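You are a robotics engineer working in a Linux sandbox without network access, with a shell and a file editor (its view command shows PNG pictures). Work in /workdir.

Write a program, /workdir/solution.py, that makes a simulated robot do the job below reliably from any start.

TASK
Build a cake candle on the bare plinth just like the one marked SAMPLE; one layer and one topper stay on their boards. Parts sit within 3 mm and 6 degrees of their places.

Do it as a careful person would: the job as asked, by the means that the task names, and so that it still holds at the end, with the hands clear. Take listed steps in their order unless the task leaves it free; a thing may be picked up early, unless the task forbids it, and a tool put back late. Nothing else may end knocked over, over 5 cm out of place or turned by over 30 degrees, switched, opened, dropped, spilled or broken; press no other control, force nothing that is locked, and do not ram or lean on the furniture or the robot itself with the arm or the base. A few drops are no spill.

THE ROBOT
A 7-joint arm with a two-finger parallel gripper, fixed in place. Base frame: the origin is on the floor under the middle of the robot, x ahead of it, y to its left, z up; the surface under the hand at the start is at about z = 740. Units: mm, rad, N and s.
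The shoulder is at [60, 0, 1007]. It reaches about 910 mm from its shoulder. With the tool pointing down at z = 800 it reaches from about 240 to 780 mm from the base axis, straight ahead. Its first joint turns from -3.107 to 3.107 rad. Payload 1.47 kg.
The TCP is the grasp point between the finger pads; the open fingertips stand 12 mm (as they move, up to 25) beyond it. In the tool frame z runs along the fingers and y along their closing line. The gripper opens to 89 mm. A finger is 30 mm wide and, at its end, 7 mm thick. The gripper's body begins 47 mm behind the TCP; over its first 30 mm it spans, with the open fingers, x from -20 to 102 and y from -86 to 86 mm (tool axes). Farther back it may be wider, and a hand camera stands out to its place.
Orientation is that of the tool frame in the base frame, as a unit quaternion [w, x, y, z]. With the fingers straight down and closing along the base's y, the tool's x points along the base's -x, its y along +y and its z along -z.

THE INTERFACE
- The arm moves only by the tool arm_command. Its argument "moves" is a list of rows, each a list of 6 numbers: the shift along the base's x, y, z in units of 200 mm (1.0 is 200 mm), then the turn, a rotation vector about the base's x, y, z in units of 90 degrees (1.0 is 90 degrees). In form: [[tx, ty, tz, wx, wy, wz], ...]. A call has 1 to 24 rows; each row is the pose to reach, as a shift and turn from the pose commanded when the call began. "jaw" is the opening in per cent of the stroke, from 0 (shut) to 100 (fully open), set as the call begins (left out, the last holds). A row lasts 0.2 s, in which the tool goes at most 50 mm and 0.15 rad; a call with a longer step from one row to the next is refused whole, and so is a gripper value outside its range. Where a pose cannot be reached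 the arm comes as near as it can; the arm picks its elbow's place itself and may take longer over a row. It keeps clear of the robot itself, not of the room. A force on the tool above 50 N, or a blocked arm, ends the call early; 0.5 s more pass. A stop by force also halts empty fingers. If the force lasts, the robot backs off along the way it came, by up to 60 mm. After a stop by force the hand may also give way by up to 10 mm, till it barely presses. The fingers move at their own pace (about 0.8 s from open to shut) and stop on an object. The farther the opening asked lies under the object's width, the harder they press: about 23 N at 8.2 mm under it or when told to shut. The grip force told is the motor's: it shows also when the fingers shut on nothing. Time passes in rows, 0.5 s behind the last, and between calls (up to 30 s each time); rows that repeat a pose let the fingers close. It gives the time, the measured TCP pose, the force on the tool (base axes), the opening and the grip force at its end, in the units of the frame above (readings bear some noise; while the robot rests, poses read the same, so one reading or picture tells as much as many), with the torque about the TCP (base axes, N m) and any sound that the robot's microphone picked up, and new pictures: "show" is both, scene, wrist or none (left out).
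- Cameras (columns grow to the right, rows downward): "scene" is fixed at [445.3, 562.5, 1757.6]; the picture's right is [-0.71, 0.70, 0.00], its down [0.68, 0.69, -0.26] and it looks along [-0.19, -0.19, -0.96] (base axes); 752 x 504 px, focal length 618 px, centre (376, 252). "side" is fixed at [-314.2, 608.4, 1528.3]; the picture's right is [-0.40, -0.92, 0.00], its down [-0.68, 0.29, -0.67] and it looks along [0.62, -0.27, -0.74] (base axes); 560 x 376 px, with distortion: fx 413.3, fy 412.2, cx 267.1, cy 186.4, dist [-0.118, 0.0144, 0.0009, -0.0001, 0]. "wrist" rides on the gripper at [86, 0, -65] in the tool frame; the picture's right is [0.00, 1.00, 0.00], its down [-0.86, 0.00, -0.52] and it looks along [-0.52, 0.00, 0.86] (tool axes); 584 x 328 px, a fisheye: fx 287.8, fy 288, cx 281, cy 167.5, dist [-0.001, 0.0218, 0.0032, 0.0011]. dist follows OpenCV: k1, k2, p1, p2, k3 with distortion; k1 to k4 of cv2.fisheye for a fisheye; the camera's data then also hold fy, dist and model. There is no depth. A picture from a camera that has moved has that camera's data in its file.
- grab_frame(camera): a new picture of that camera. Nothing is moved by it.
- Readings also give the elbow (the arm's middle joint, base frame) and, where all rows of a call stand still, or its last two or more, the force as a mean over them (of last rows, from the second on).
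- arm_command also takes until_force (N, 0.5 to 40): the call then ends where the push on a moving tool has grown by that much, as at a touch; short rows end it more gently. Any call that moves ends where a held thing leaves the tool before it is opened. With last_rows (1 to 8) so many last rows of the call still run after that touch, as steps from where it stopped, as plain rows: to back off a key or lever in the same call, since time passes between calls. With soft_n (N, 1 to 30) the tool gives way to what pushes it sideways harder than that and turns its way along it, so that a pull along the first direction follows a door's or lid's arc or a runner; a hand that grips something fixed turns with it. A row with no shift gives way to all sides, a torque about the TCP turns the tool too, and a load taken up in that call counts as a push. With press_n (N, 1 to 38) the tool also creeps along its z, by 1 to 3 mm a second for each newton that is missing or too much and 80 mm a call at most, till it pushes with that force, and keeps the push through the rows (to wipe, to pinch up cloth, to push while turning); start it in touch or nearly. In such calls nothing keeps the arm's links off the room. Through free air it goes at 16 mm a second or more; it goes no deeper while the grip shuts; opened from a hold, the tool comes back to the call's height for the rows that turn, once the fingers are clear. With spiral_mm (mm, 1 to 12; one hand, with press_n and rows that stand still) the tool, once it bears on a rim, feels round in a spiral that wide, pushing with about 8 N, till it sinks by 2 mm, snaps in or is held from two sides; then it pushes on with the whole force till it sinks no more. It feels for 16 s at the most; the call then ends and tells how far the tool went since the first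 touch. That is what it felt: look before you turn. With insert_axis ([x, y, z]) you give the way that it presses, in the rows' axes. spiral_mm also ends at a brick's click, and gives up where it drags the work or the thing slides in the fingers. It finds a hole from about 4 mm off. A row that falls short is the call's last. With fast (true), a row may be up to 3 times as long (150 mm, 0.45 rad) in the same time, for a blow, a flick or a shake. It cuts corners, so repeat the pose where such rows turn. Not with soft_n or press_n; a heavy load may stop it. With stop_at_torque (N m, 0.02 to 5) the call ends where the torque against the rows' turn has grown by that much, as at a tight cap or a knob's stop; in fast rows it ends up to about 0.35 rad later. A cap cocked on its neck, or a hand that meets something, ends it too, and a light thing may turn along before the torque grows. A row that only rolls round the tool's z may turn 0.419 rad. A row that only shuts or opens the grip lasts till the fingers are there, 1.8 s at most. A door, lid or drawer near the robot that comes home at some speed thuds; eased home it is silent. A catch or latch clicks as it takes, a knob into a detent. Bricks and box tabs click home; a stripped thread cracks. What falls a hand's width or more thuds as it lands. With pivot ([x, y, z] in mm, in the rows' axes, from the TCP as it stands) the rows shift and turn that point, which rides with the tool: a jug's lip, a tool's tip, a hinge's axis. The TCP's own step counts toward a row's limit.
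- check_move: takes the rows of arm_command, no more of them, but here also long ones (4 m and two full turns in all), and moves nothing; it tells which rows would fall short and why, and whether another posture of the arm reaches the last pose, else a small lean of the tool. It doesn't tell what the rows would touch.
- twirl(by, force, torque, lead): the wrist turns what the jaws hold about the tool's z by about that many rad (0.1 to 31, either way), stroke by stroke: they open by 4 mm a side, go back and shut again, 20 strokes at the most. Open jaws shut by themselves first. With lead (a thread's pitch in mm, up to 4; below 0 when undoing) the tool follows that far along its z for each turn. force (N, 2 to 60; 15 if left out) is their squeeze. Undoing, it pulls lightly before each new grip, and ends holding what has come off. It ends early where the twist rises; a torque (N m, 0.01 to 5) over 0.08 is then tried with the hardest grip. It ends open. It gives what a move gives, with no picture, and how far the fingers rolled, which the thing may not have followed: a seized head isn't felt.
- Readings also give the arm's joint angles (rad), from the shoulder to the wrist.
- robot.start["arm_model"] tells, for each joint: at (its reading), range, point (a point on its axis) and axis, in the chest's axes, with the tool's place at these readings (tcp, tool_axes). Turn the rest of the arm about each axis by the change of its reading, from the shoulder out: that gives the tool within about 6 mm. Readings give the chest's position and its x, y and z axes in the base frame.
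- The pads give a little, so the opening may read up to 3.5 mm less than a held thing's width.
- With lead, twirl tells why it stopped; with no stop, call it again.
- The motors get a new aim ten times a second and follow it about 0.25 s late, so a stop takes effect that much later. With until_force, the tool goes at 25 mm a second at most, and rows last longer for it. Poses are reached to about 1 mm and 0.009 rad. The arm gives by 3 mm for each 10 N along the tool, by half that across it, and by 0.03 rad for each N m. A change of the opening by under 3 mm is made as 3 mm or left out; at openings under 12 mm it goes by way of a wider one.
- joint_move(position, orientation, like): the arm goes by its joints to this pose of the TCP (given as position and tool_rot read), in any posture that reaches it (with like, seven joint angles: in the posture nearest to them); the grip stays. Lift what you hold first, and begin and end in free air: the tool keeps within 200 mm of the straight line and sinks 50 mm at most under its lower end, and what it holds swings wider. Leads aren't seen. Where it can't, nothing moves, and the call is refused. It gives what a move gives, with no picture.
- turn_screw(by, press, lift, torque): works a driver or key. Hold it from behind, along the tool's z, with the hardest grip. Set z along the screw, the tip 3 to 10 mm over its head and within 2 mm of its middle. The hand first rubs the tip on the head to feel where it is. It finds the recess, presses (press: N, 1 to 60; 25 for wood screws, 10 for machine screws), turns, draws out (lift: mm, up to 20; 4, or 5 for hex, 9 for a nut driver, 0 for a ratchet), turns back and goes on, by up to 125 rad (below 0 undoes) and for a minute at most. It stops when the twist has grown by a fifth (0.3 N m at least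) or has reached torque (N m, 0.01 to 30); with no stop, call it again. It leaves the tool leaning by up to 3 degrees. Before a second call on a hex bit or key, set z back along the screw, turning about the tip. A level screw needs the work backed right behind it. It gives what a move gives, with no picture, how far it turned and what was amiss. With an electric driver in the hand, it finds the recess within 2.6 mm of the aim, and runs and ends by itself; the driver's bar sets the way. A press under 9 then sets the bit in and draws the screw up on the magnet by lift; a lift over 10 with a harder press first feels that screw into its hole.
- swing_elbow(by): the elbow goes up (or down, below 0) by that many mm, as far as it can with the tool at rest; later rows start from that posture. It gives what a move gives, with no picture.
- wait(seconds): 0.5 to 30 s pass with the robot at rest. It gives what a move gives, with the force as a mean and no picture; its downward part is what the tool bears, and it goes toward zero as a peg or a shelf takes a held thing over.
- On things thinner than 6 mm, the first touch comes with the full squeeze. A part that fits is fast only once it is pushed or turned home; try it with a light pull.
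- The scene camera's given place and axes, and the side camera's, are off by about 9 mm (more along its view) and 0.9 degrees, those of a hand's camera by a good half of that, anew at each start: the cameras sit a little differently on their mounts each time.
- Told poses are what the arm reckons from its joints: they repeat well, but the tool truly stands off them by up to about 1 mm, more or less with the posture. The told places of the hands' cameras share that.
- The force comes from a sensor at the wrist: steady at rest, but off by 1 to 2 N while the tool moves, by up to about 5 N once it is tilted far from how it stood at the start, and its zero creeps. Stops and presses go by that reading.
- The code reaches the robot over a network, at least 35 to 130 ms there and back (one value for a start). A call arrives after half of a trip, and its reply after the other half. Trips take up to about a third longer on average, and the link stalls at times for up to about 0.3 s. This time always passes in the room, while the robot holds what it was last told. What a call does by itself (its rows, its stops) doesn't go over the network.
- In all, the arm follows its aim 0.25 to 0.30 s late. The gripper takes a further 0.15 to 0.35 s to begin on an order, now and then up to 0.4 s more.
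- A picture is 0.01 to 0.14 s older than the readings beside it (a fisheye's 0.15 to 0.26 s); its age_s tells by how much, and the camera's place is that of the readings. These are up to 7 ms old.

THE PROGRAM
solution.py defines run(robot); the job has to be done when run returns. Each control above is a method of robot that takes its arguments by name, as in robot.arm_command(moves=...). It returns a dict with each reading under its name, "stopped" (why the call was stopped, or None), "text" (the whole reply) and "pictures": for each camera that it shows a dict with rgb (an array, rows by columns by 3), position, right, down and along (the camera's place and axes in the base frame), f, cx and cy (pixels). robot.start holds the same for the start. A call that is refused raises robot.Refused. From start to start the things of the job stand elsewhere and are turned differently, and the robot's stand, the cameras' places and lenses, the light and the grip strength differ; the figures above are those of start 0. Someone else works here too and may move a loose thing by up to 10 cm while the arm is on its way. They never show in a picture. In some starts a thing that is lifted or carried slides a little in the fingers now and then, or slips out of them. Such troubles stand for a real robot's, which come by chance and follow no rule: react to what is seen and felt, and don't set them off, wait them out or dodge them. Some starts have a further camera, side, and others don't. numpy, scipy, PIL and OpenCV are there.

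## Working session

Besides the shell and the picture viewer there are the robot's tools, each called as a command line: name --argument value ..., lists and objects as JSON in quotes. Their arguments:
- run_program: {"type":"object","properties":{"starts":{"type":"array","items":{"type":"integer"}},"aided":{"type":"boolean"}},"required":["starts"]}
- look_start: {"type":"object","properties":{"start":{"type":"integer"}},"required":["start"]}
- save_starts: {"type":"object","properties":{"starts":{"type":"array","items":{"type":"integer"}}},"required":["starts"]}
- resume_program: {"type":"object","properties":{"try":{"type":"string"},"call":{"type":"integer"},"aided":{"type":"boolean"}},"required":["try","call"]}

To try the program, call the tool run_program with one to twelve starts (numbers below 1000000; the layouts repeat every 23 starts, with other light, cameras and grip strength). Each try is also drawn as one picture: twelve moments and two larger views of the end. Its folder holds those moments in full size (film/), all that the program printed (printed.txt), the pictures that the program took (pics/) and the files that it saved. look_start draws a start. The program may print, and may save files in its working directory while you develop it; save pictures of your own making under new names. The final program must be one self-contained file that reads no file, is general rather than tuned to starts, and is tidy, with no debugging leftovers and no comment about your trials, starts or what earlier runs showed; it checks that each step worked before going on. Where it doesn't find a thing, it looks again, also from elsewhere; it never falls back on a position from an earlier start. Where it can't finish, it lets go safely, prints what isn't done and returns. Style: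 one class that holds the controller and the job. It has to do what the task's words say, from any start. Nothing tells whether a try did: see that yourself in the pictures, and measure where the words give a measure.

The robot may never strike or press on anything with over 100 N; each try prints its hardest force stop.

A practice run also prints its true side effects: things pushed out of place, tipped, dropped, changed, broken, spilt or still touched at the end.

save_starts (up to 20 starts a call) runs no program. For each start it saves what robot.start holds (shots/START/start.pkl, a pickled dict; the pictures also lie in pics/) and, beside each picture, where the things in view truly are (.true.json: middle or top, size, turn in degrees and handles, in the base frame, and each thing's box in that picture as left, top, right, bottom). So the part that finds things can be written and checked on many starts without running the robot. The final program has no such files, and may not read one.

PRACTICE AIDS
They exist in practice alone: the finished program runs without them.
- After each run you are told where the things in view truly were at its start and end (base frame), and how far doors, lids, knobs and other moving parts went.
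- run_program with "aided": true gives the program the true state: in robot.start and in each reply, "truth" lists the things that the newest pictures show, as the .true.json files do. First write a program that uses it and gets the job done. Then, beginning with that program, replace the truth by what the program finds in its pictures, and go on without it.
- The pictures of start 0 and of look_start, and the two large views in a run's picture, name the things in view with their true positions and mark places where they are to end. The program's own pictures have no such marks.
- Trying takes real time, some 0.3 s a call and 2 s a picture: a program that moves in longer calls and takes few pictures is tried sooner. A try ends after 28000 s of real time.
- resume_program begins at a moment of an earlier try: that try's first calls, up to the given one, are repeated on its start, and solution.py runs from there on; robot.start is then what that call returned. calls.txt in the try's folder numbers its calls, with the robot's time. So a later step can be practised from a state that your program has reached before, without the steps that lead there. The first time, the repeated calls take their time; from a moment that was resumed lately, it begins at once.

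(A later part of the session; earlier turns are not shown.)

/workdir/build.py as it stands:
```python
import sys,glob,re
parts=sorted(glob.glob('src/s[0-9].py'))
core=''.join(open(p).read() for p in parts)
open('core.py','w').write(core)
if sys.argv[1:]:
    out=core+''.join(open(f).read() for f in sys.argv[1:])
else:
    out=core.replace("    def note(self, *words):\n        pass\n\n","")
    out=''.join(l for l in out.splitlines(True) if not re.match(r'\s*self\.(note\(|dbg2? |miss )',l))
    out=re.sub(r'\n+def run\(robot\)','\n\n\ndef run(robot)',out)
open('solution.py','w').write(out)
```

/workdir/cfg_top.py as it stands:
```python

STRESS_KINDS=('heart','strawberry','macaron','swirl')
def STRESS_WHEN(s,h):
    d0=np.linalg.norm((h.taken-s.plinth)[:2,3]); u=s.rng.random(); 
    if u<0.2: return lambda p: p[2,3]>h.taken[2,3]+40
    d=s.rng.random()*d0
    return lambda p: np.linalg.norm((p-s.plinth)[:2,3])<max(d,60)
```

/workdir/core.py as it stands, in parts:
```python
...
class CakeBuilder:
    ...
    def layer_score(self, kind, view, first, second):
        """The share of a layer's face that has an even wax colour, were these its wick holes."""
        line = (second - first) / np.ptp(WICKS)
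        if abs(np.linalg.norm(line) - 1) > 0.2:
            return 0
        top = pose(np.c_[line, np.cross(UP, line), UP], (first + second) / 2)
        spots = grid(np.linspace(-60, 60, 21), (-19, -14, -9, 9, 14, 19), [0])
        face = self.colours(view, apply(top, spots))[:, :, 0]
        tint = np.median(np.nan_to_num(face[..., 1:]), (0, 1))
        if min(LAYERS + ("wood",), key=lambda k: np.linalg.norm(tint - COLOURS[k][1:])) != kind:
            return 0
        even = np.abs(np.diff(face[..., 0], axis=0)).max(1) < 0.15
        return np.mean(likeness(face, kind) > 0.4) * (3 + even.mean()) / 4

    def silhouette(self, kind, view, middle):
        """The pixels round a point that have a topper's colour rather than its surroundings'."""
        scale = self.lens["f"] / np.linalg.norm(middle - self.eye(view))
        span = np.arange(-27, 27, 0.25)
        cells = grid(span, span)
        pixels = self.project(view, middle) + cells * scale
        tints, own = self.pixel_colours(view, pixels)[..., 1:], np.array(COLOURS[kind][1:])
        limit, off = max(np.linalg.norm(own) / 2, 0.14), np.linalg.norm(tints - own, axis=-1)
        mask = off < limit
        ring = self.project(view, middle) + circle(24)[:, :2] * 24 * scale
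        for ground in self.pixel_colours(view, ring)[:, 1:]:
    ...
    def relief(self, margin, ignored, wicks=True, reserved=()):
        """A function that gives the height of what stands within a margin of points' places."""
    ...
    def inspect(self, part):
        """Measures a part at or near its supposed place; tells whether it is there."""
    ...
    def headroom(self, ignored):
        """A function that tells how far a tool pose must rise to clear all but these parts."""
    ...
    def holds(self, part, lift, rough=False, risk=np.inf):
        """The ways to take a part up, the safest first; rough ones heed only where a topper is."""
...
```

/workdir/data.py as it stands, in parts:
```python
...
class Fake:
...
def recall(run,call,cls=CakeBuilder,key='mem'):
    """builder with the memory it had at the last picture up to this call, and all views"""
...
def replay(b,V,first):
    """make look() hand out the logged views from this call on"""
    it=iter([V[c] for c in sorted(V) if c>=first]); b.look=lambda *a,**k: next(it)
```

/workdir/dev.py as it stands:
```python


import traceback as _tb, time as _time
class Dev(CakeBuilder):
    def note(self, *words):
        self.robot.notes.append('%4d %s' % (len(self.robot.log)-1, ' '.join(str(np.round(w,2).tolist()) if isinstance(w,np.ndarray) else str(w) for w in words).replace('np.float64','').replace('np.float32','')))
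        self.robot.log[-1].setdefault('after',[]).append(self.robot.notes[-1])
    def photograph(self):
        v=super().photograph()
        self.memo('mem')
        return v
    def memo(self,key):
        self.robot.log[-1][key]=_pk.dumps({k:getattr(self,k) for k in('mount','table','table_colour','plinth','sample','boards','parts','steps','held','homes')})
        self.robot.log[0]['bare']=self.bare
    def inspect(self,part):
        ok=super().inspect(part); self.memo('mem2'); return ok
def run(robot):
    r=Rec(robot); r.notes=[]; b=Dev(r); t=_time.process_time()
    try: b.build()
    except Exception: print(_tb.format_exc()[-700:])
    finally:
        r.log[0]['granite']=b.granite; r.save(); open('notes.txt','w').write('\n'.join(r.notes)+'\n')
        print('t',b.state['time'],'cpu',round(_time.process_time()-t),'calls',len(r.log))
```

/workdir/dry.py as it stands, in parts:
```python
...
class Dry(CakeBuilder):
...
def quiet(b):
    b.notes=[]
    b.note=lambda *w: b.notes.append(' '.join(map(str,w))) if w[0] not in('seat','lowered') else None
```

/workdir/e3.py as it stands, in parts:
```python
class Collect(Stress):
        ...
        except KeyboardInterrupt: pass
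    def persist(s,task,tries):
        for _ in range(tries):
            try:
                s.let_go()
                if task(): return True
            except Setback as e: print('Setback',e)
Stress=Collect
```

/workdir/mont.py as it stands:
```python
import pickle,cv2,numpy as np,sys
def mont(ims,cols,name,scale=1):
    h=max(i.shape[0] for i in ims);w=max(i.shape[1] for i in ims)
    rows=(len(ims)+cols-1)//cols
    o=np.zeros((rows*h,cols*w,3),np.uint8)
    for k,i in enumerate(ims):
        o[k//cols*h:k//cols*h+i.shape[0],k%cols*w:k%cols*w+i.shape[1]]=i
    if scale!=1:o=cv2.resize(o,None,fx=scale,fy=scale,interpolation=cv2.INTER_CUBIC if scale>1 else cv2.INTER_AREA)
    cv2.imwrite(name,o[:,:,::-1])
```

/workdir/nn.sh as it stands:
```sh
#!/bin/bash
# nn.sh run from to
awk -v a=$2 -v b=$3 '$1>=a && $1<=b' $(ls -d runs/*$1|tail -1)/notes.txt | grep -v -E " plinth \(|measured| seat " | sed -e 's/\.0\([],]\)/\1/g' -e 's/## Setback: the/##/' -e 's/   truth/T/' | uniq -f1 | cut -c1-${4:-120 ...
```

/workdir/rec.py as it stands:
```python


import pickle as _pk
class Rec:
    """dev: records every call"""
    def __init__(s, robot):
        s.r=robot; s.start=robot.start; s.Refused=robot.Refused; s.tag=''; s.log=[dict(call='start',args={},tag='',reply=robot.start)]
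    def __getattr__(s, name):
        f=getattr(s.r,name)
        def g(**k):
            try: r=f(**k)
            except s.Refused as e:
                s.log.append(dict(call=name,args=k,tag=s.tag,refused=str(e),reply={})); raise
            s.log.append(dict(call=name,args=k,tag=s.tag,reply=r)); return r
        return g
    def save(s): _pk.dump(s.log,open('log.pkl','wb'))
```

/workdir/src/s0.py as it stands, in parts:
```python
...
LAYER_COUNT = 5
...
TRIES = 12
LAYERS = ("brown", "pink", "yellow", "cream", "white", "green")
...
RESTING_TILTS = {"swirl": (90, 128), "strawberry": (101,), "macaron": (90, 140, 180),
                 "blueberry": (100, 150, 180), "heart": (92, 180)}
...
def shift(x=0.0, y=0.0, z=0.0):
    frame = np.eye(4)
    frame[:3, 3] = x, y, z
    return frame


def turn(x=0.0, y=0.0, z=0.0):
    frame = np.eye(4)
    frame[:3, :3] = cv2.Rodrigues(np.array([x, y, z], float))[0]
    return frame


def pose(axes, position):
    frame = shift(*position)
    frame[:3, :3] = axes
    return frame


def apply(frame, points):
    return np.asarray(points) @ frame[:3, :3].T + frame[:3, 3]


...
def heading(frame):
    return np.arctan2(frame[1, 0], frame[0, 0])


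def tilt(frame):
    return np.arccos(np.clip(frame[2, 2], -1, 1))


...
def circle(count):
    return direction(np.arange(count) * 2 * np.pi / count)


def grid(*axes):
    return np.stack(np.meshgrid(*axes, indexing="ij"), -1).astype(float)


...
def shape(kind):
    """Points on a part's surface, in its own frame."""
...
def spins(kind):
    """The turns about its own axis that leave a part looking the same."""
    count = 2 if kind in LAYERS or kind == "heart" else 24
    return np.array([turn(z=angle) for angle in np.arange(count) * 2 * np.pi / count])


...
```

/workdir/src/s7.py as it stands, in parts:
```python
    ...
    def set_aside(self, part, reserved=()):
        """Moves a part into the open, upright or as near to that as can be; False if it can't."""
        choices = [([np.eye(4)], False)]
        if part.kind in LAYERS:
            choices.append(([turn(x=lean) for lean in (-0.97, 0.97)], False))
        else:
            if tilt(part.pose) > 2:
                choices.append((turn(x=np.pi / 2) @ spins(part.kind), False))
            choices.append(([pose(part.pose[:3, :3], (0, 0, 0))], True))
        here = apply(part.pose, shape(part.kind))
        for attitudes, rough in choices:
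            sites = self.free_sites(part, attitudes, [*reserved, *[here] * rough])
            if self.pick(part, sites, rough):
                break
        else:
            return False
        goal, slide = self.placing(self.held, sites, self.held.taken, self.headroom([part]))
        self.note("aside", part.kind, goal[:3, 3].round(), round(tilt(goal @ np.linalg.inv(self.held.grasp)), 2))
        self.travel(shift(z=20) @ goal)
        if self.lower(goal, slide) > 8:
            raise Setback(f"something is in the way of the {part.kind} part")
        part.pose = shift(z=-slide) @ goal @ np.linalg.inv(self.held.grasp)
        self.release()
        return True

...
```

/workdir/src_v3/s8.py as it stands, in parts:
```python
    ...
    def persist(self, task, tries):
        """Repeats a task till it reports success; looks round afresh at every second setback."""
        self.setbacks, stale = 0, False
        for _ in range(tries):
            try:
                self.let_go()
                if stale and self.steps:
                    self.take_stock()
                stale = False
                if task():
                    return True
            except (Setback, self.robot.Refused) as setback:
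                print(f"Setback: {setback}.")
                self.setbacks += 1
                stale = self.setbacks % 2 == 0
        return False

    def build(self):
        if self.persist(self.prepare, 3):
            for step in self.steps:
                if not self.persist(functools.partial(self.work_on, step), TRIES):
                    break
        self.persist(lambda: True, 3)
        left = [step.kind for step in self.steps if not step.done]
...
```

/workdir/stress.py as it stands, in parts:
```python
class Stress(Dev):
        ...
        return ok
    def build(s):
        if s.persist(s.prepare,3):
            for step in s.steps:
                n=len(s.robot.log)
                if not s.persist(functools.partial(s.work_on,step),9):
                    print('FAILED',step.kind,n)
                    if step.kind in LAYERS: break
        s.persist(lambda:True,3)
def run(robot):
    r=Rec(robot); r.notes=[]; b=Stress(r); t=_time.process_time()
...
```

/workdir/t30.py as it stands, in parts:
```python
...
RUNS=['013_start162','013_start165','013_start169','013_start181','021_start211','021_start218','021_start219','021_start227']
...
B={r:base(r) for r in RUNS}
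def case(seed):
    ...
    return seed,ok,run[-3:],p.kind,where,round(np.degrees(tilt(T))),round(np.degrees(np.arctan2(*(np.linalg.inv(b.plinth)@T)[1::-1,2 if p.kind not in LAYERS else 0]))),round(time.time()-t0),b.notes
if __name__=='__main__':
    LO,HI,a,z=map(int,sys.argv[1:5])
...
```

```bash
cd /workdir && timeout 560 python3 t30.py 5 10 0 80 2>&1 | cut -c1-220
```

```text
2 61 80 time [ 3. 19. 22.] actions [ 9 20 24 15  2  0 10]
2 False 169 swirl [ 82. -82. -16.] 0 0 5 SETBACK the swirl part cannot be gripped
9 False 165 macaron [27. 56.  2.] 180 13 8 SETBACK the macaron part cannot be gripped
10 False 169 swirl [ 85. -70.  -2.] 128 -15 4 SETBACK the swirl part cannot be gripped
14 False 219 heart [53. 72.  7.] 180 40 19 pick heart [-0.   0.  -4.1] 3.14 rough | aside heart [340. 400. 766.] 3.14 | pick heart [ 0.   0.  -4.1] 3.14 rough | aside heart 
23 False 227 heart [-97. -77.   7.] 180 141 21 pick heart [-0.   0.  -4.1] 3.14 rough | aside heart [240. 440. 768.] 3.14 | pick heart [ 0.   0.  -4.1] 3.14 rough | aside heart 
27 False 181 heart [-98. -35.   7.] 180 23 18 pick heart [ 1.9 -4.6 -4.1] 3.14 rough | aside heart [255. 498. 768.] 3.14 | pick heart [-0.  -0.  -4.1] 3.14 rough | aside heart 
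32 False 162 swirl [121.  34.  -5.] 90 -100 3 SETBACK the swirl part cannot be gripped
33 False 165 swirl [106. -49.  -5.] 90 115 3 SETBACK the swirl part cannot be gripped
36 False 211 strawberry [102. -19.  -4.] 101 53 3 SETBACK the strawberry part cannot be gripped
37 False 218 heart [-112.   41.    7.] 180 148 21 pick heart [ 0.   0.  -4.1] 3.14 rough | aside heart [380. 440. 767.] 3.14 | pick heart [ 0.   0.  -4.1] 3.14 rough | aside heart 
38 False 219 strawberry [ -4. -73.  -4.] 101 68 3 SETBACK the strawberry part cannot be gripped
42 False 169 heart [ 14. -87.   7.] 180 -8 19 pick heart [ 0.   0.  -4.1] 3.14 rough | aside heart [520. 320. 767.] 3.14 | pick heart [ 0.   0.  -4.1] 3.14 rough | aside heart 
47 False 227 heart [ -9. -79.   7.] 180 -179 19 pick heart [ 0.  -0.  -4.1] 3.14 rough | aside heart [620. 120. 768.] 3.14 | pick heart [ 0.   0.  -4.1] 3.14 rough | aside heart 
49 False 165 heart [72. 99.  7.] 180 -85 20 pick heart [ 0.8 -0.7 -7.7] 2.74 rough | aside heart [300. 461. 771.] 3.14 | pick heart [ 0.   0.  -4.1] 3.14 rough | aside heart 
56 False 162 strawberry [125.  45.  -4.] 101 -84 3 SETBACK the strawberry part cannot be gripped
65 False 165 heart [-57. -91.   7.] 180 124 22 pick heart [ 0.   0.  -4.1] 3.14 rough | aside heart [320. 420. 767.] 3.14 | pick heart [ 0.   0.  -4.1] 3.14 rough | aside heart 
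74 False 169 heart [46. 34. 23.] 180 97 22 pick heart [-2.  15.3 -2.9] 2.94 rough | aside heart [368. 490. 768.] 3.14 | pick heart [-0.   0.  -4.1] 3.14 rough | aside heart 
77 False 218 heart [ 78. -82.   7.] 180 50 3 SETBACK the heart part cannot be gripped
79 False 227 heart [110. -93.  19.] 180 -64 22 pick heart [-0.   0.  -4.1] 3.14 rough | aside heart [620. 120. 768.] 3.14 | pick heart [ 0.   0.  -4.1] 3.14 rough | aside heart 
```

```bash
cd /workdir && python3 - <<'EOF'
def sub(f,a,b):
    s=open(f).read(); assert s.count(a)==1,(f,a,s.count(a)); open(f,'w').write(s.replace(a,b))
sub('src/s7.py','''                choices.append((turn(x=np.pi / 2) @ spins(part.kind), False))
''','''                choices += [(turn(x=lean) @ spins(part.kind), False) for lean in (np.pi / 2, 2.1)]
''')
EOF
python3 build.py; cat > t47.py <<'EOF'
import t30,sys
from t30 import *
t30.LO,t30.HI=5,10
for s in map(int,sys.argv[1:]):
    r=case(s); print(*r[:8],' | '.join(r[8])[:330])
EOF
python3 t47.py 14 23 49 74
```

```text
14 True 219 heart [53. 72.  7.] 180 40 5 pick heart [ 0.   6.3 -4.6] 3.08  | aside heart [313. 440. 765.] 2.1 | pick heart [  0.  -22.1   8.6] 1.4  | aside heart [329. 420. 768.] 1.57 | pick heart [  0.  -20.5  21.4] 1.6  | pick heart [12.   0.  27.9] 0.0 
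23 True 227 heart [-97. -77.   7.] 180 141 10 pick heart [-0.   0.  -4.1] 3.14 rough | aside heart [240. 440. 768.] 3.14 | pick heart [ 0. -1. -8.] 2.6  | aside heart [234. 443. 771.] 2.1 | pick heart [  0.  -22.1   8.6] 1.4  | aside heart [221. 451. 772.] 0.0 | pick heart [ 0.   0.  27.9] 0.0 
49 True 165 heart [72. 99.  7.] 180 -85 8 pick heart [ 0.8 -0.7 -7.7] 2.74 rough | aside heart [300. 461. 771.] 3.14 | pick heart [ 0.  1. -8.] 2.6  | aside heart [294. 463. 770.] 2.1 | pick heart [ 0.  22.1  8.6] 1.4  | aside heart [307. 456. 769.] 1.57 | pick heart [ 0.  20.7 25.4] 1.6  | pick heart [ 0.  -0.  27.9] 0.0 
74 True 169 heart [46. 34. 23.] 180 97 9 pick heart [-2.  15.3 -2.9] 2.94 rough | aside heart [368. 490. 768.] 3.14 | pick heart [-0.  1. -8.] 2.6  | aside heart [386. 477. 771.] 2.1 | pick heart [ 0.  21.6  7.4] 1.6  | aside heart [374. 484. 767.] 1.57 | pick heart [ 0.  20.7 25.4] 1.6  | pick heart [ 0.   0.  27.9] 0.0 
```

```bash
cd /workdir && cat > t48.py <<'EOF'
import t30,sys
from t30 import *
def setup(seed,LO=5,HI=10):
    rng=np.random.default_rng(seed); run=RUNS[seed%len(RUNS)]; start,mems,bare=B[run]
    f=Fake(); f.start=start; b=Dry(f); n=int(rng.integers(LO,HI))
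    for k,v in pickle.loads(mems[n]).items(): setattr(b,k,v)
    for q in b.parts: q.dropped=False
    b.bare=bare; quiet(b); st=b.steps[n]; p=[q for q in b.parts if q.kind==st.kind][0]; P=shape(p.kind)
    ground=b.relief(0,[p])
    for _ in range(1000):
        if p.kind in LAYERS: att=turn(z=rng.normal()*0.4)
        else:
            t=rng.choice([0 if p.kind=='swirl' else RESTING_TILTS[p.kind][0],*RESTING_TILTS[p.kind]])
            att=turn(z=rng.uniform(0,6.28)*(t>0))@turn(x=np.radians(t))
        T=b.plinth@shift(rng.uniform(-130,130),rng.uniform(-100,100))@att; C=apply(T,P); g=ground(C)
        if np.mean(g>g.max()-1)<(0.999 if g.max()<b.table+5 else 0.8) or g.max()>b.table+77: continue
        T[2,3]+=g.max()-C[:,2].min(); p.pose=T; break
    return b,p,st
if __name__=='__main__':
  ims=[]
  for s in map(int,sys.argv[1:]):
    b,p,st=setup(s); R=b.relief(0,[]); c=p.pose[:3,3]
    G=grid(np.arange(150,-150,-1)+c[0],np.arange(150,-150,-1)+c[1]); H=R(G)-b.table
    im=cv2.applyColorMap(np.uint8(np.clip(H*2.4,0,255)),cv2.COLORMAP_TURBO)[...,::-1].copy(); cv2.circle(im,(150,150),3,(255,255,255),-1)
    lift=b.headroom([p]); n=len(list(itertools.islice(b.holds(p,lift,True),5))); m=len(list(itertools.islice(b.holds(p,lift),5)))
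    cv2.putText(im,f'{s} r{np.linalg.norm(c[:2]-b.shoulder[:2]):.0f} {n} {m}',(5,20),0,0.6,(255,255,255),1); ims.append(im)
  from PIL import Image
  while len(ims)%3: ims.append(ims[0]*0)
  Image.fromarray(np.vstack([np.hstack(ims[i:i+3]) for i in range(0,len(ims),3)])).save('v/t48.png')
EOF
python3 t48.py 2 9 10 32 33 36 38 56 77
```

```text
(no output)
```

View /workdir/v/t48.png

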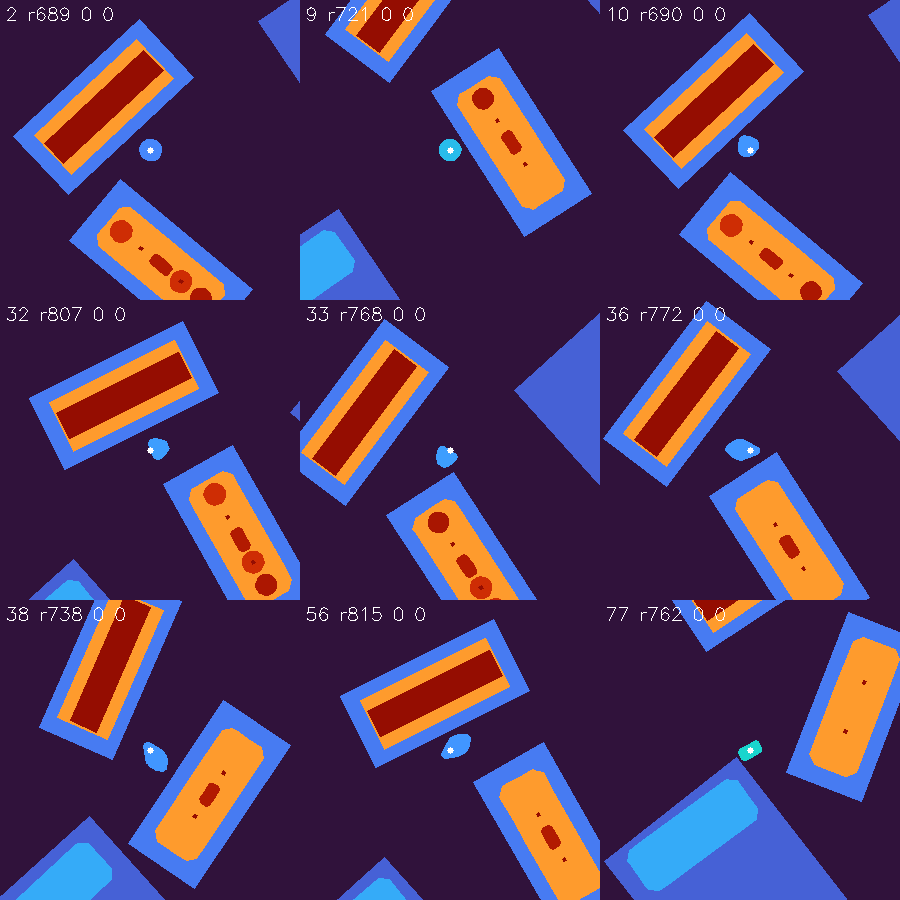

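```bash
cd /workdir && python3 - <<'EOF'
def sub(f,a,b):
    s=open(f).read(); assert s.count(a)==1,(f,a,s.count(a)); open(f,'w').write(s.replace(a,b))
sub('src/s8.py','''        """Repeats a task till it reports success; looks round afresh at every second setback."""
        self.setbacks, stale = 0, False
        for _ in range(tries):
''','''        """Repeats a task till it reports success; tells how many rounds that took, 0 if in vain.

        After every second setback, the whole scene is looked over afresh.
        """
        self.setbacks, stale = 0, False
        for rounds in range(1, tries + 1):
''')
sub('src/s8.py','''                if task():
                    return True
''','''                if task():
                    return rounds
''')
sub('src/s8.py','''        return False

    def build(self):
        if self.persist(self.prepare, 3):
            for step in self.steps:
                if not self.persist(functools.partial(self.work_on, step), TRIES):
                    break
''','''        return 0

    def assemble(self):
        """Does the steps in order; then goes over the toppers that later trouble may have upset."""
        doubted = []
        for index, step in enumerate(self.steps):
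            rounds = self.persist(functools.partial(self.work_on, step), TRIES)
            if not rounds:
                return
            if rounds > 2:
                doubted = self.steps[LAYER_COUNT:index]
        for step in doubted:
            step.done, seat = False, self.plinth @ step.seats[0]
            self.parts.append(Record(kind=step.kind, pose=seat, dropped=False))
            self.persist(functools.partial(self.work_on, step), TRIES)

    def build(self):
        if self.persist(self.prepare, 3):
            self.assemble()
''')
sub('stress.py','''    def build(s):
        if s.persist(s.prepare,3):
            for step in s.steps:
                n=len(s.robot.log)
                if not s.persist(functools.partial(s.work_on,step),9):
                    print('FAILED',step.kind,n)
                    if step.kind in LAYERS: break
        s.persist(lambda:True,3)
''','''    def persist(s,task,tries):
        n=len(s.robot.log); r=super().persist(task,tries)
        if not r and hasattr(task,'args'):
            print('FAILED',task.args[0].kind,n)
            if task.args[0].kind not in LAYERS: return 9
        return r
''')
EOF
python3 build.py; cat > t49.py <<'EOF'
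from data import *
for run,calls in (('026_start313',(380,)),('028_start323',(258,))):
    b,V,L=recall(run,calls[0]-1)
    b.homes={k:v for k,v in getattr(b,'last_rest',{}).items()}
    print(run,[ (i,a) for i,e in enumerate(L) for a in e.get('after',[]) if calls[0]-12<=i<=calls[0]+6][:14])
EOF
python3 t49.py | cut -c1-1800
```

```text
026_start313 [(380, ' 380 measured macaron 0.64 [((0.64), 0), ((0.64), 180), ((0.74), 167)] [272.6, 389.8, 749.1]'), (380, ' 380 measured macaron 0.64 [((0.64), 0), ((0.64), 180), ((0.75), 168)] [272.6, 389.8, 749.1]'), (380, ' 380    truth macaron [272.0, 391.0, 755.0] tilt 144 yaw 24.0 | found [0.6, -1.2, -1.3] tilt 0'), (380, ' 380 seat macaron [-1.9, 180.3, -67.0, 0.0]'), (380, ' 380 pick macaron [-0.0, 0.0, 24.9] 0.0 '), (383, ' 383 close macaron 0.45 [-0.4, 0.5, 0.0]')]
028_start323 [(248, ' 248 close heart 0.8 [0.2, -0.4, 0.0]'), (253, ' 253 FORCED DROP heart [437.0, 318.0, 891.0]'), (254, ' 254 ## Setback: the heart part slipped out of the fingers.'), (258, ' 258 measured heart 0.0 [((0.0), 0), ((0.0), 92), ((0.0), 92)] [432.7, 326.8, 756.3]'), (258, ' 258 measured heart 0.72 [((0.63), 0), ((0.51), 92), ((0.72), 53)] [394.9, 333.8, 740.5]'), (258, ' 258    truth heart [406.0, 333.0, 756.0] tilt 180 yaw 123.0 | found [-5.5, 0.3, -11.2] tilt 53'), (258, ' 258 seat heart [-51.7, -155.5, -75.4, 89.5]'), (258, ' 258 ## Setback: the heart part cannot be gripped.')]
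```

```bash
cd /workdir && cat > t49.py <<'EOF'
from data import *
import sys
def again(run,call,kind):
    b,V,L=recall(run,call)
    first=max(c for c in V if c<call); 
    b.homes={kind:shift(0,0,0)}
    p=[q for q in b.parts if q.kind==kind][0]
    replay(b,V,first); b.track_plinth=lambda v:True
    ok=b.inspect(p); print(run,call,ok,p.pose[:3,3].round(1),round(np.degrees(tilt(p.pose))),round(np.degrees(heading(p.pose))),[ (t['centre'],t.get('tilt'),t['yaw']) for t in V[call].raw if t['name']==kind][:2])
again('026_start313',380,'macaron')
again('028_start323',258,'heart')
EOF
python3 t49.py | cut -c1-300; ./nn.sh 028_start317 0 999 | grep -n "macaron" | head -20 | cut -c1-200
```

```text
measured macaron 0.76 [(np.float64(0.64), 0), (np.float64(0.76), 140), (np.float64(0.76), 150)] [268.8 389.9 759.6]
measured macaron 0.75 [(np.float64(0.64), 0), (np.float64(0.75), 140), (np.float64(0.76), 150)] [268.8 389.9 759.6]
026_start313 380 True [268.8 389.9 758.3] 140 94 []
measured heart 0.0 [(np.float64(0.0), 0), (np.float64(0.0), 92), (np.float64(0.0), 92)] [432.7 326.8 756.3]
measured heart 0.95 [(np.float64(0.63), 0), (np.float64(0.95), 180), (np.float64(0.96), 179)] [407.  333.  764.1]
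028_start323 258 True [407.  333.  762.9] 180 123 []
1:  43 ## The sample, from the bottom up: brown, pink, yellow, cream, white, heart, strawberry, macaron
56: 287 T macaron [493, 143, 756] tilt 0 yaw -24.0 | found [-1.8, -0.4, 1.5] tilt 0
57: 287 pick macaron [-0, 0, 27.4] 0.0 
58: 290 close macaron 0.68 [-0.6, 0.4, 0]
59: 297 FORCED DROP macaron [485, 420, 891]
60: 298 ## macaron part slipped out of the fingers.
61: 302 T macaron [487, 421, 765] tilt 0 yaw -6.0 | found [-0.7, -1.4, 10.1] tilt 180
62: 302 pick macaron [1.7, 3, -5.4] 2.6 
63: 305 close macaron 0.3 [3.2, 2.3, 0]
64: 305 ## macaron part has been moved.
65: 334 T macaron [487, 421, 765] tilt 0 yaw -6.0 | found [-1.2, -1.6, 8.3] tilt 180
66: 334 pick macaron [-4.4, -2.6, -8.9] 2.4 
67: 337 close macaron 0.26 [5.4, 0.8, 0]
68: 337 ## macaron part has been moved.
69: 342 T macaron [487, 421, 765] tilt 0 yaw -6.0 | found [-1.1, -1.3, 9.2] tilt 180
70: 342 pick macaron [-3.3, -0.9, -5.4] 2.6 
71: 345 close macaron 0.27 [2.5, 2.4, 0]
72: 345 ## macaron part has been moved.
73: 376 T macaron [487, 421, 765] tilt 0 yaw -6.0 | found [-0.7, -1.3, 9.8] tilt 180
74: 376 pick macaron [-1.7, -3, -5.4] 2.6 
```

```bash
cd /workdir && cat >> t49.py <<'EOF'
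again('028_start317',302,'macaron')
again('028_start317',334,'macaron')
EOF
python3 t49.py | grep "^028_start317" | cut -c1-300; python3 build.py rec.py dev.py cfg_top.py stress.py
```

```text
028_start317 302 True [486.3 419.6 762. ] 0 62 []
028_start317 334 True [485.8 419.4 762. ] 0 62 []
```

run_program --starts '[400,401,402,403,404,405]' --aided true

```text
start 400: the program ran to its end; ended at 588 s after 359 calls; force stops 0; side effects: none; picture: runs/029_start400/film.png
truly, at the start (base frame, mm): cake plinth middle [475.0, 438.0, 791.0], turned -46.0 degrees; brown wax layer middle [709.0, 310.0, 758.0], turned -46.0 degrees; pink wax layer middle [593.0, 200.0, 758.0], turned -46.0 degrees; yellow wax layer middle [218.0, 548.0, 758.0], turned -58.0 degrees; cream wax layer middle [651.0, 255.0, 758.0], turned -46.0 degrees; white wax layer middle [287.0, 590.0, 758.0], turned -58.0 degrees; cream swirl middle [162.0, 514.0, 761.0], turned -58.0 degrees; cream swirl middle [545.0, 154.0, 761.0], turned -46.0 degrees; wax macaron middle [581.0, 117.0, 756.0], turned -46.0 degrees; wax heart middle [510.0, 192.0, 759.0], turned -46.0 degrees; wax strawberry middle [135.0, 558.0, 759.0], turned -58.0 degrees; wax blueberry middle [189.0, 470.0, 756.0], turned -58.0 degrees; strawberry layer board middle [258.0, 572.0, 751.0], turned -58.0 degrees
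truly, at the end (base frame, mm): cake plinth middle [475.0, 439.0, 791.0], turned -46.0 degrees; brown wax layer middle [475.0, 439.0, 762.0], turned -47.0 degrees; pink wax layer middle [475.0, 438.0, 774.0], turned -47.0 degrees; yellow wax layer middle [475.0, 439.0, 786.0], turned -47.0 degrees; cream wax layer middle [475.0, 439.0, 798.0], turned -47.0 degrees; white wax layer middle [475.0, 439.0, 810.0], turned -47.0 degrees; cream swirl middle [493.0, 421.0, 825.0], turned 2.0 degrees; cream swirl middle [457.0, 457.0, 825.0], turned -151.0 degrees; wax macaron middle [439.0, 478.0, 820.0], turned -171.0 degrees; wax heart middle [475.0, 439.0, 823.0], turned -48.0 degrees; wax strawberry middle [509.0, 401.0, 823.0], turned -77.0 degrees; sample cake candle middle [568.0, 544.0, 791.0], turned -72.0 degrees; green wax layer middle [355.0, 632.0, 758.0], turned -58.0 degrees; strawberry layer board middle [259.0, 572.0, 751.0], turned -58.0 degrees; wax blueberry middle [191.0, 469.0, 756.0], turned -59.0 degrees; macaron layer board middle [627.0, 231.0, 751.0], turned -46.0 degrees
The cake candle is finished.
t 588.3 cpu 49 calls 360

start 401: the program ran to its end; ended at 787 s after 483 calls; force stops 0; side effects: none; picture: runs/029_start401/film.png
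truly, at the start (base frame, mm): cake plinth middle [497.0, 475.0, 791.0], turned -59.0 degrees; brown wax layer middle [725.0, 411.0, 758.0], turned -28.0 degrees; pink wax layer middle [650.0, 270.0, 758.0], turned -28.0 degrees; yellow wax layer middle [279.0, 595.0, 758.0], turned -56.0 degrees; cream wax layer middle [687.0, 341.0, 758.0], turned -28.0 degrees; white wax layer middle [346.0, 640.0, 758.0], turned -56.0 degrees; cream swirl middle [225.0, 558.0, 761.0], turned -56.0 degrees; cream swirl middle [618.0, 212.0, 761.0], turned -28.0 degrees; wax macaron middle [664.0, 188.0, 756.0], turned -28.0 degrees; wax heart middle [573.0, 237.0, 759.0], turned -28.0 degrees; wax strawberry middle [196.0, 601.0, 759.0], turned -56.0 degrees
truly, at the end (base frame, mm): cake plinth middle [499.0, 476.0, 791.0], turned -59.0 degrees; brown wax layer middle [499.0, 477.0, 774.0], turned -59.0 degrees; pink wax layer middle [498.0, 477.0, 762.0], turned -59.0 degrees; yellow wax layer middle [280.0, 595.0, 758.0], turned -56.0 degrees; cream wax layer middle [499.0, 477.0, 798.0], turned -60.0 degrees; white wax layer middle [498.0, 477.0, 810.0], turned -59.0 degrees; cream swirl middle [512.0, 455.0, 825.0], turned -81.0 degrees; cream swirl middle [486.0, 499.0, 825.0], turned 54.0 degrees; wax macaron middle [471.0, 521.0, 820.0], turned -74.0 degrees; wax heart middle [498.0, 477.0, 823.0], turned -59.0 degrees; wax strawberry middle [525.0, 432.0, 823.0], turned 12.0 degrees; green wax layer middle [498.0, 477.0, 786.0], turned -59.0 degrees; wax blueberry middle [254.0, 515.0, 756.0], turned -56.0 degrees; sample cake candle middle [605.0, 596.0, 791.0], turned -17.0 degrees; strawberry layer board middle [318.0, 621.0, 751.0], turned -56.0 degrees;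 macaron layer board middle [671.0, 311.0, 751.0], turned -28.0 degrees
The cake candle is finished.
t 787.3 cpu 67 calls 484

start 402: the program ran to its end; ended at 754 s after 444 calls; force stops 0; side effects: none; picture: runs/029_start402/film.png
truly, at the start (base frame, mm): cake plinth middle [438.0, 579.0, 791.0], turned -21.0 degrees; brown wax layer middle [741.0, 399.0, 758.0], turned -66.0 degrees; pink wax layer middle [594.0, 334.0, 758.0], turned -66.0 degrees; yellow wax layer middle [183.0, 647.0, 758.0], turned -53.0 degrees; cream wax layer middle [667.0, 367.0, 758.0], turned -66.0 degrees; white wax layer middle [247.0, 694.0, 758.0], turned -53.0 degrees; cream swirl middle [130.0, 607.0, 761.0], turned -53.0 degrees; cream swirl middle [534.0, 307.0, 761.0], turned -66.0 degrees; wax macaron middle [555.0, 260.0, 756.0], turned -66.0 degrees; wax heart middle [513.0, 355.0, 759.0], turned -66.0 degrees; wax strawberry middle [99.0, 649.0, 759.0], turned -53.0 degrees; wax blueberry middle [161.0, 565.0, 756.0], turned -53.0 degrees; strawberry layer board middle [220.0, 674.0, 751.0], turned -53.0 degrees; green wax layer middle [311.0, 742.0, 758.0], turned -53.0 degrees
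truly, at the end (base frame, mm): cake plinth middle [438.0, 579.0, 791.0], turned -21.0 degrees; brown wax layer middle [438.0, 579.0, 762.0], turned -22.0 degrees; pink wax layer middle [438.0, 579.0, 774.0], turned -21.0 degrees; yellow wax layer middle [438.0, 580.0, 786.0], turned -21.0 degrees; cream wax layer middle [438.0, 579.0, 798.0], turned -21.0 degrees; white wax layer middle [439.0, 579.0, 810.0], turned -22.0 degrees; cream swirl middle [462.0, 570.0, 825.0], turned -110.0 degrees; cream swirl middle [414.0, 588.0, 825.0], turned 113.0 degrees; wax macaron middle [390.0, 598.0, 820.0], turned 35.0 degrees; wax heart middle [439.0, 579.0, 823.0], turned -20.0 degrees; wax strawberry middle [487.0, 560.0, 823.0], turned -123.0 degrees; green wax layer middle [311.0, 742.0, 758.0], turned -53.0 degrees; strawberry layer board middle [220.0, 674.0, 751.0], turned -53.0 degrees; sample cake candle middle [574.0, 676.0, 791.0], turned -58.0 degrees; wax blueberry middle [162.0, 565.0, 756.0], turned -53.0 degrees; macaron layer board middle [636.0, 353.0, 751.0], turned -66.0 degrees
The cake candle is finished.
t 754.1 cpu 61 calls 445

start 403: the program ran to its end; ended at 897 s after 500 calls; force stops 0; side effects: none; picture: runs/029_start403/film.png
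truly, at the start (base frame, mm): cake plinth middle [396.0, 515.0, 791.0], turned -41.0 degrees; brown wax layer middle [734.0, 426.0, 758.0], turned -48.0 degrees; pink wax layer middle [615.0, 319.0, 758.0], turned -48.0 degrees; yellow wax layer middle [188.0, 616.0, 758.0], turned -47.0 degrees; cream wax layer middle [675.0, 373.0, 758.0], turned -48.0 degrees; white wax layer middle [246.0, 671.0, 758.0], turned -47.0 degrees; cream swirl middle [140.0, 570.0, 761.0], turned -47.0 degrees; cream swirl middle [566.0, 275.0, 761.0], turned -48.0 degrees; wax macaron middle [601.0, 236.0, 756.0], turned -48.0 degrees; wax heart middle [531.0, 314.0, 759.0], turned -48.0 degrees; wax strawberry middle [105.0, 608.0, 759.0], turned -47.0 degrees; wax blueberry middle [176.0, 533.0, 756.0], turned -47.0 degrees
truly, at the end (base frame, mm): cake plinth middle [394.0, 515.0, 791.0], turned -43.0 degrees; brown wax layer middle [394.0, 515.0, 762.0], turned -42.0 degrees; pink wax layer middle [394.0, 514.0, 774.0], turned -42.0 degrees; yellow wax layer middle [394.0, 514.0, 786.0], turned -43.0 degrees; cream wax layer middle [394.0, 515.0, 798.0], turned -42.0 degrees; white wax layer middle [395.0, 515.0, 810.0], turned -42.0 degrees; cream swirl middle [375.0, 532.0, 825.0], turned 36.0 degrees; cream swirl middle [413.0, 497.0, 825.0], turned -123.0 degrees; wax macaron middle [356.0, 549.0, 820.0], turned -69.0 degrees; wax heart middle [395.0, 515.0, 823.0], turned -41.0 degrees; wax strawberry middle [433.0, 480.0, 823.0], turned -53.0 degrees; wax blueberry middle [174.0, 533.0, 756.0], turned -47.0 degrees; strawberry layer board middle [221.0, 648.0, 751.0], turned -47.0 degrees; green wax layer middle [304.0, 726.0, 758.0], turned -47.0 degrees; sample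 cake candle middle [543.0, 664.0, 791.0], turned -24.0 degrees
The cake candle is finished.
t 896.5 cpu 81 calls 501

start 404: the program ran to its end; ended at 848 s after 505 calls; force stops 0; side effects: none; picture: runs/029_start404/film.png
truly, at the start (base frame, mm): cake plinth middle [414.0, 357.0, 791.0], turned -74.0 degrees; brown wax layer middle [721.0, 269.0, 758.0], turned -57.0 degrees; pink wax layer middle [587.0, 183.0, 758.0], turned -57.0 degrees; yellow wax layer middle [184.0, 519.0, 758.0], turned -61.0 degrees; cream wax layer middle [654.0, 226.0, 758.0], turned -57.0 degrees; white wax layer middle [254.0, 558.0, 758.0], turned -61.0 degrees; cream swirl middle [126.0, 488.0, 761.0], turned -61.0 degrees; cream swirl middle [531.0, 148.0, 761.0], turned -57.0 degrees; wax macaron middle [559.0, 104.0, 756.0], turned -57.0 degrees; wax heart middle [503.0, 192.0, 759.0], turned -57.0 degrees; wax strawberry middle [101.0, 533.0, 759.0], turned -61.0 degrees; wax blueberry middle [151.0, 442.0, 756.0], turned -61.0 degrees; strawberry layer board middle [224.0, 542.0, 751.0], turned -61.0 degrees; green wax layer middle [324.0, 596.0, 758.0], turned -61.0 degrees
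truly, at the end (base frame, mm): cake plinth middle [417.0, 355.0, 791.0], turned -77.0 degrees; brown wax layer middle [417.0, 355.0, 762.0], turned -76.0 degrees; pink wax layer middle [417.0, 355.0, 774.0], turned -77.0 degrees; yellow wax layer middle [417.0, 355.0, 786.0], turned -76.0 degrees; cream wax layer middle [417.0, 355.0, 798.0], turned -76.0 degrees; white wax layer middle [417.0, 355.0, 810.0], turned -78.0 degrees; cream swirl middle [423.0, 330.0, 825.0], turned -33.0 degrees; cream swirl middle [411.0, 381.0, 825.0], turned 70.0 degrees; wax macaron middle [406.0, 406.0, 820.0], turned -10.0 degrees; wax heart middle [417.0, 355.0, 823.0], turned -76.0 degrees; wax strawberry middle [428.0, 304.0, 823.0], turned -63.0 degrees; wax blueberry middle [152.0, 441.0, 756.0], turned -61.0 degrees; strawberry layer board middle [224.0, 541.0, 751.0], turned -61.0 degrees; green wax layer middle [324.0, 596.0, 758.0], turned -61.0 degrees; sample cake candle middle [554.0, 583.0, 791.0], turned -26.0 degrees; macaron layer board middle [625.0, 208.0, 751.0], turned -57.0 degrees
The cake candle is finished.
t 847.7 cpu 110 calls 506

start 405: the program ran to its end; ended at 4783 s after 2655 calls; force stops 0; side effects: none; picture: runs/029_start405/film.png
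truly, at the start (base frame, mm): cake plinth middle [442.0, 394.0, 791.0], turned -49.0 degrees; brown wax layer middle [752.0, 330.0, 758.0], turned -60.0 degrees; pink wax layer middle [614.0, 249.0, 758.0], turned -60.0 degrees; yellow wax layer middle [222.0, 535.0, 758.0], turned -44.0 degrees; cream wax layer middle [683.0, 289.0, 758.0], turned -60.0 degrees; white wax layer middle [277.0, 593.0, 758.0], turned -44.0 degrees; cream swirl middle [176.0, 487.0, 761.0], turned -44.0 degrees; cream swirl middle [557.0, 216.0, 761.0], turned -60.0 degrees; wax macaron middle [583.0, 171.0, 756.0], turned -60.0 degrees; wax heart middle [531.0, 261.0, 759.0], turned -60.0 degrees; wax strawberry middle [139.0, 523.0, 759.0], turned -44.0 degrees; wax blueberry middle [214.0, 451.0, 756.0], turned -44.0 degrees
truly, at the end (base frame, mm): cake plinth middle [442.0, 394.0, 791.0], turned -49.0 degrees; brown wax layer middle [442.0, 394.0, 762.0], turned -49.0 degrees; pink wax layer middle [443.0, 394.0, 774.0], turned -48.0 degrees; yellow wax layer middle [442.0, 395.0, 786.0], turned -49.0 degrees; cream wax layer middle [443.0, 395.0, 798.0], turned -49.0 degrees; white wax layer middle [443.0, 394.0, 810.0], turned -49.0 degrees; cream swirl middle [420.0, 341.0, 749.0], turned 34.0 degrees; cream swirl middle [557.0, 215.0, 761.0], turned -60.0 degrees; wax macaron middle [408.0, 433.0, 820.0], turned -93.0 degrees; wax heart middle [443.0, 394.0, 823.0], turned -49.0 degrees; wax strawberry middle [477.0, 355.0, 823.0], turned -159.0 degrees; wax blueberry middle [214.0, 451.0, 756.0], turned -44.0 degrees; strawberry layer board middle [254.0, 568.0, 751.0], turned -44.0 degrees; green wax layer middle [332.0, 650.0, 758.0], turned -44.0 degrees; macaron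 layer board middle [653.0, 272.0, 751.0], turned -60.0 degrees; sample cake candle middle [606.0, 611.0, 791.0], turned -16.0 degrees
FAILED swirl 297
FAILED swirl 504
    yield from chunks
    yield from chunks
    yield from chunks
    yield buf + _floatstr(value)
                ~~~~~~~~~^^^^^^^
RecursionError: maximum recursion depth exceeded

t 4783.2 cpu 1995 calls 2656
```

```bash
cd /workdir && ./nn.sh 029_start405 290 720 | cut -c1-170 | head -90
```

```text
 290 lowered macaron 0.2 0.0
 296 T macaron [408, 433, 820] tilt 0 yaw -93.0 | found [0, 0.5, 0.7] tilt 0
 300 T swirl [176, 487, 761] tilt 0 yaw -44.0 | found [-0, 0.2, 0.2] tilt 0
 300 pick swirl [-0, 0, 26.4] 0.0 
 303 close swirl 0.54 [-0.1, 0.4, 0]
 310 FORCED DROP swirl [459, 375, 879]
 311 ## swirl part slipped out of the fingers.
 319 T swirl [420, 341, 749] tilt 0 yaw 34.0 | found [-0.4, -0.6, 0.2] tilt 0
 319 ## swirl part cannot be gripped.
 349 T swirl [557, 215, 761] tilt 0 yaw -60.0 | found [-0.5, 0.5, 0.2] tilt 0
 353 T swirl [420, 341, 749] tilt 0 yaw 34.0 | found [-0.5, -0.3, 0.2] tilt 0
 353 ## swirl part cannot be gripped.
 357 T swirl [420, 341, 749] tilt 0 yaw 34.0 | found [-0.1, -0.1, 0.2] tilt 0
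 357 ## swirl part cannot be gripped.
 385 T swirl [557, 215, 761] tilt 0 yaw -60.0 | found [-0.7, 0.4, 0.2] tilt 0
 389 T swirl [420, 341, 749] tilt 0 yaw 34.0 | found [-0, 0.1, 0.2] tilt 0
 389 ## swirl part cannot be gripped.
 393 T swirl [420, 341, 749] tilt 0 yaw 34.0 | found [-0.2, 0.1, 0.2] tilt 0
 393 ## swirl part cannot be gripped.
 423 T swirl [557, 215, 761] tilt 0 yaw -60.0 | found [-0.2, 0.3, 0.2] tilt 0
 427 T swirl [420, 341, 749] tilt 0 yaw 34.0 | found [-0.3, -0.2, 0.2] tilt 0
 427 ## swirl part cannot be gripped.
 431 T swirl [420, 341, 749] tilt 0 yaw 34.0 | found [-0.1, 0.2, 0.2] tilt 0
 431 ## swirl part cannot be gripped.
 459 T swirl [557, 215, 761] tilt 0 yaw -60.0 | found [-0.7, 0.5, 0.2] tilt 0
 463 T swirl [420, 341, 749] tilt 0 yaw 34.0 | found [-0.2, -0.1, 0.2] tilt 0
 463 ## swirl part cannot be gripped.
 467 T swirl [420, 341, 749] tilt 0 yaw 34.0 | found [-0.4, -0.2, 0.2] tilt 0
 467 ## swirl part cannot be gripped.
 495 T swirl [557, 215, 761] tilt 0 yaw -60.0 | found [-0.5, 0.7, 0.2] tilt 0
 499 T swirl [420, 341, 749] tilt 0 yaw 34.0 | found [-0, -0.1, 0.2] tilt 0
 499 ## swirl part cannot be gripped.
 503 T swirl [420, 341, 749] tilt 0 yaw 34.0 | found [-0.3, 0.1, 0.2] tilt 0
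 503 ## swirl part cannot be gripped.
 503 ## FAILED swirl 297
 507 T swirl [420, 341, 749] tilt 0 yaw 34.0 | found [-0.1, -0, 0.2] tilt 0
 507 ## swirl part cannot be gripped.
 511 T swirl [420, 341, 749] tilt 0 yaw 34.0 | found [-0.2, -0, 0.2] tilt 0
 511 ## swirl part cannot be gripped.
 541 T swirl [557, 215, 761] tilt 0 yaw -60.0 | found [-0.6, 0.8, 0.2] tilt 0
 545 T swirl [420, 341, 749] tilt 0 yaw 34.0 | found [-0.3, 0.1, 0.3] tilt 0
 545 ## swirl part cannot be gripped.
 549 T swirl [420, 341, 749] tilt 0 yaw 34.0 | found [-0.1, -0.2, 0.2] tilt 0
 549 ## swirl part cannot be gripped.
 577 T swirl [557, 215, 761] tilt 0 yaw -60.0 | found [-0.8, 0.6, 0.2] tilt 0
 581 T swirl [420, 341, 749] tilt 0 yaw 34.0 | found [-0, 0.1, 0.3] tilt 0
 581 ## swirl part cannot be gripped.
 585 T swirl [420, 341, 749] tilt 0 yaw 34.0 | found [0.2, 0.2, 0.2] tilt 0
 585 ## swirl part cannot be gripped.
 615 T swirl [557, 215, 761] tilt 0 yaw -60.0 | found [-0.7, 0.4, 0.2] tilt 0
 619 T swirl [420, 341, 749] tilt 0 yaw 34.0 | found [-0.4, -0.3, 0.2] tilt 0
 619 ## swirl part cannot be gripped.
 623 T swirl [420, 341, 749] tilt 0 yaw 34.0 | found [-0.2, 0.1, 0.2] tilt 0
 623 ## swirl part cannot be gripped.
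 651 T swirl [557, 215, 761] tilt 0 yaw -60.0 | found [-0.5, 0.6, 0.2] tilt 0
 655 T swirl [420, 341, 749] tilt 0 yaw 34.0 | found [-0.3, 0, 0.6] tilt 0
 655 ## swirl part cannot be gripped.
 659 T swirl [420, 341, 749] tilt 0 yaw 34.0 | found [-0.2, -0.1, 0.2] tilt 0
 659 ## swirl part cannot be gripped.
 687 T swirl [557, 215, 761] tilt 0 yaw -60.0 | found [-0.6, 0.5, 0.2] tilt 0
 691 T swirl [420, 341, 749] tilt 0 yaw 34.0 | found [-0.4, 0, 0.2] tilt 0
 691 ## swirl part cannot be gripped.
 695 T swirl [420, 341, 749] tilt 0 yaw 34.0 | found [-0.4, 0, 0.2] tilt 0
 695 ## swirl part cannot be gripped.
 695 ## FAILED swirl 504
 699 T heart [443, 394, 823] tilt 0 yaw -49.0 | found [-0.4, 0.6, 0.2] tilt 0
 703 T strawberry [477, 355, 823] tilt 0 yaw -159.0 | found [0.2, 0.1, 0.7] tilt 0
 707 T macaron [408, 433, 820] tilt 0 yaw -93.0 | found [0.2, 0.4, 0.7] tilt 0
 711 T swirl [420, 341, 749] tilt 0 yaw 34.0 | found [-0.6, 0.1, -0.3] tilt 0
 715 T swirl [420, 341, 749] tilt 0 yaw 34.0 | found [-0.1, -0, 0.1] tilt 0
 719 T swirl [420, 341, 749] tilt 0 yaw 34.0 | found [-0.1, -0.1, -1.5] tilt 0
```

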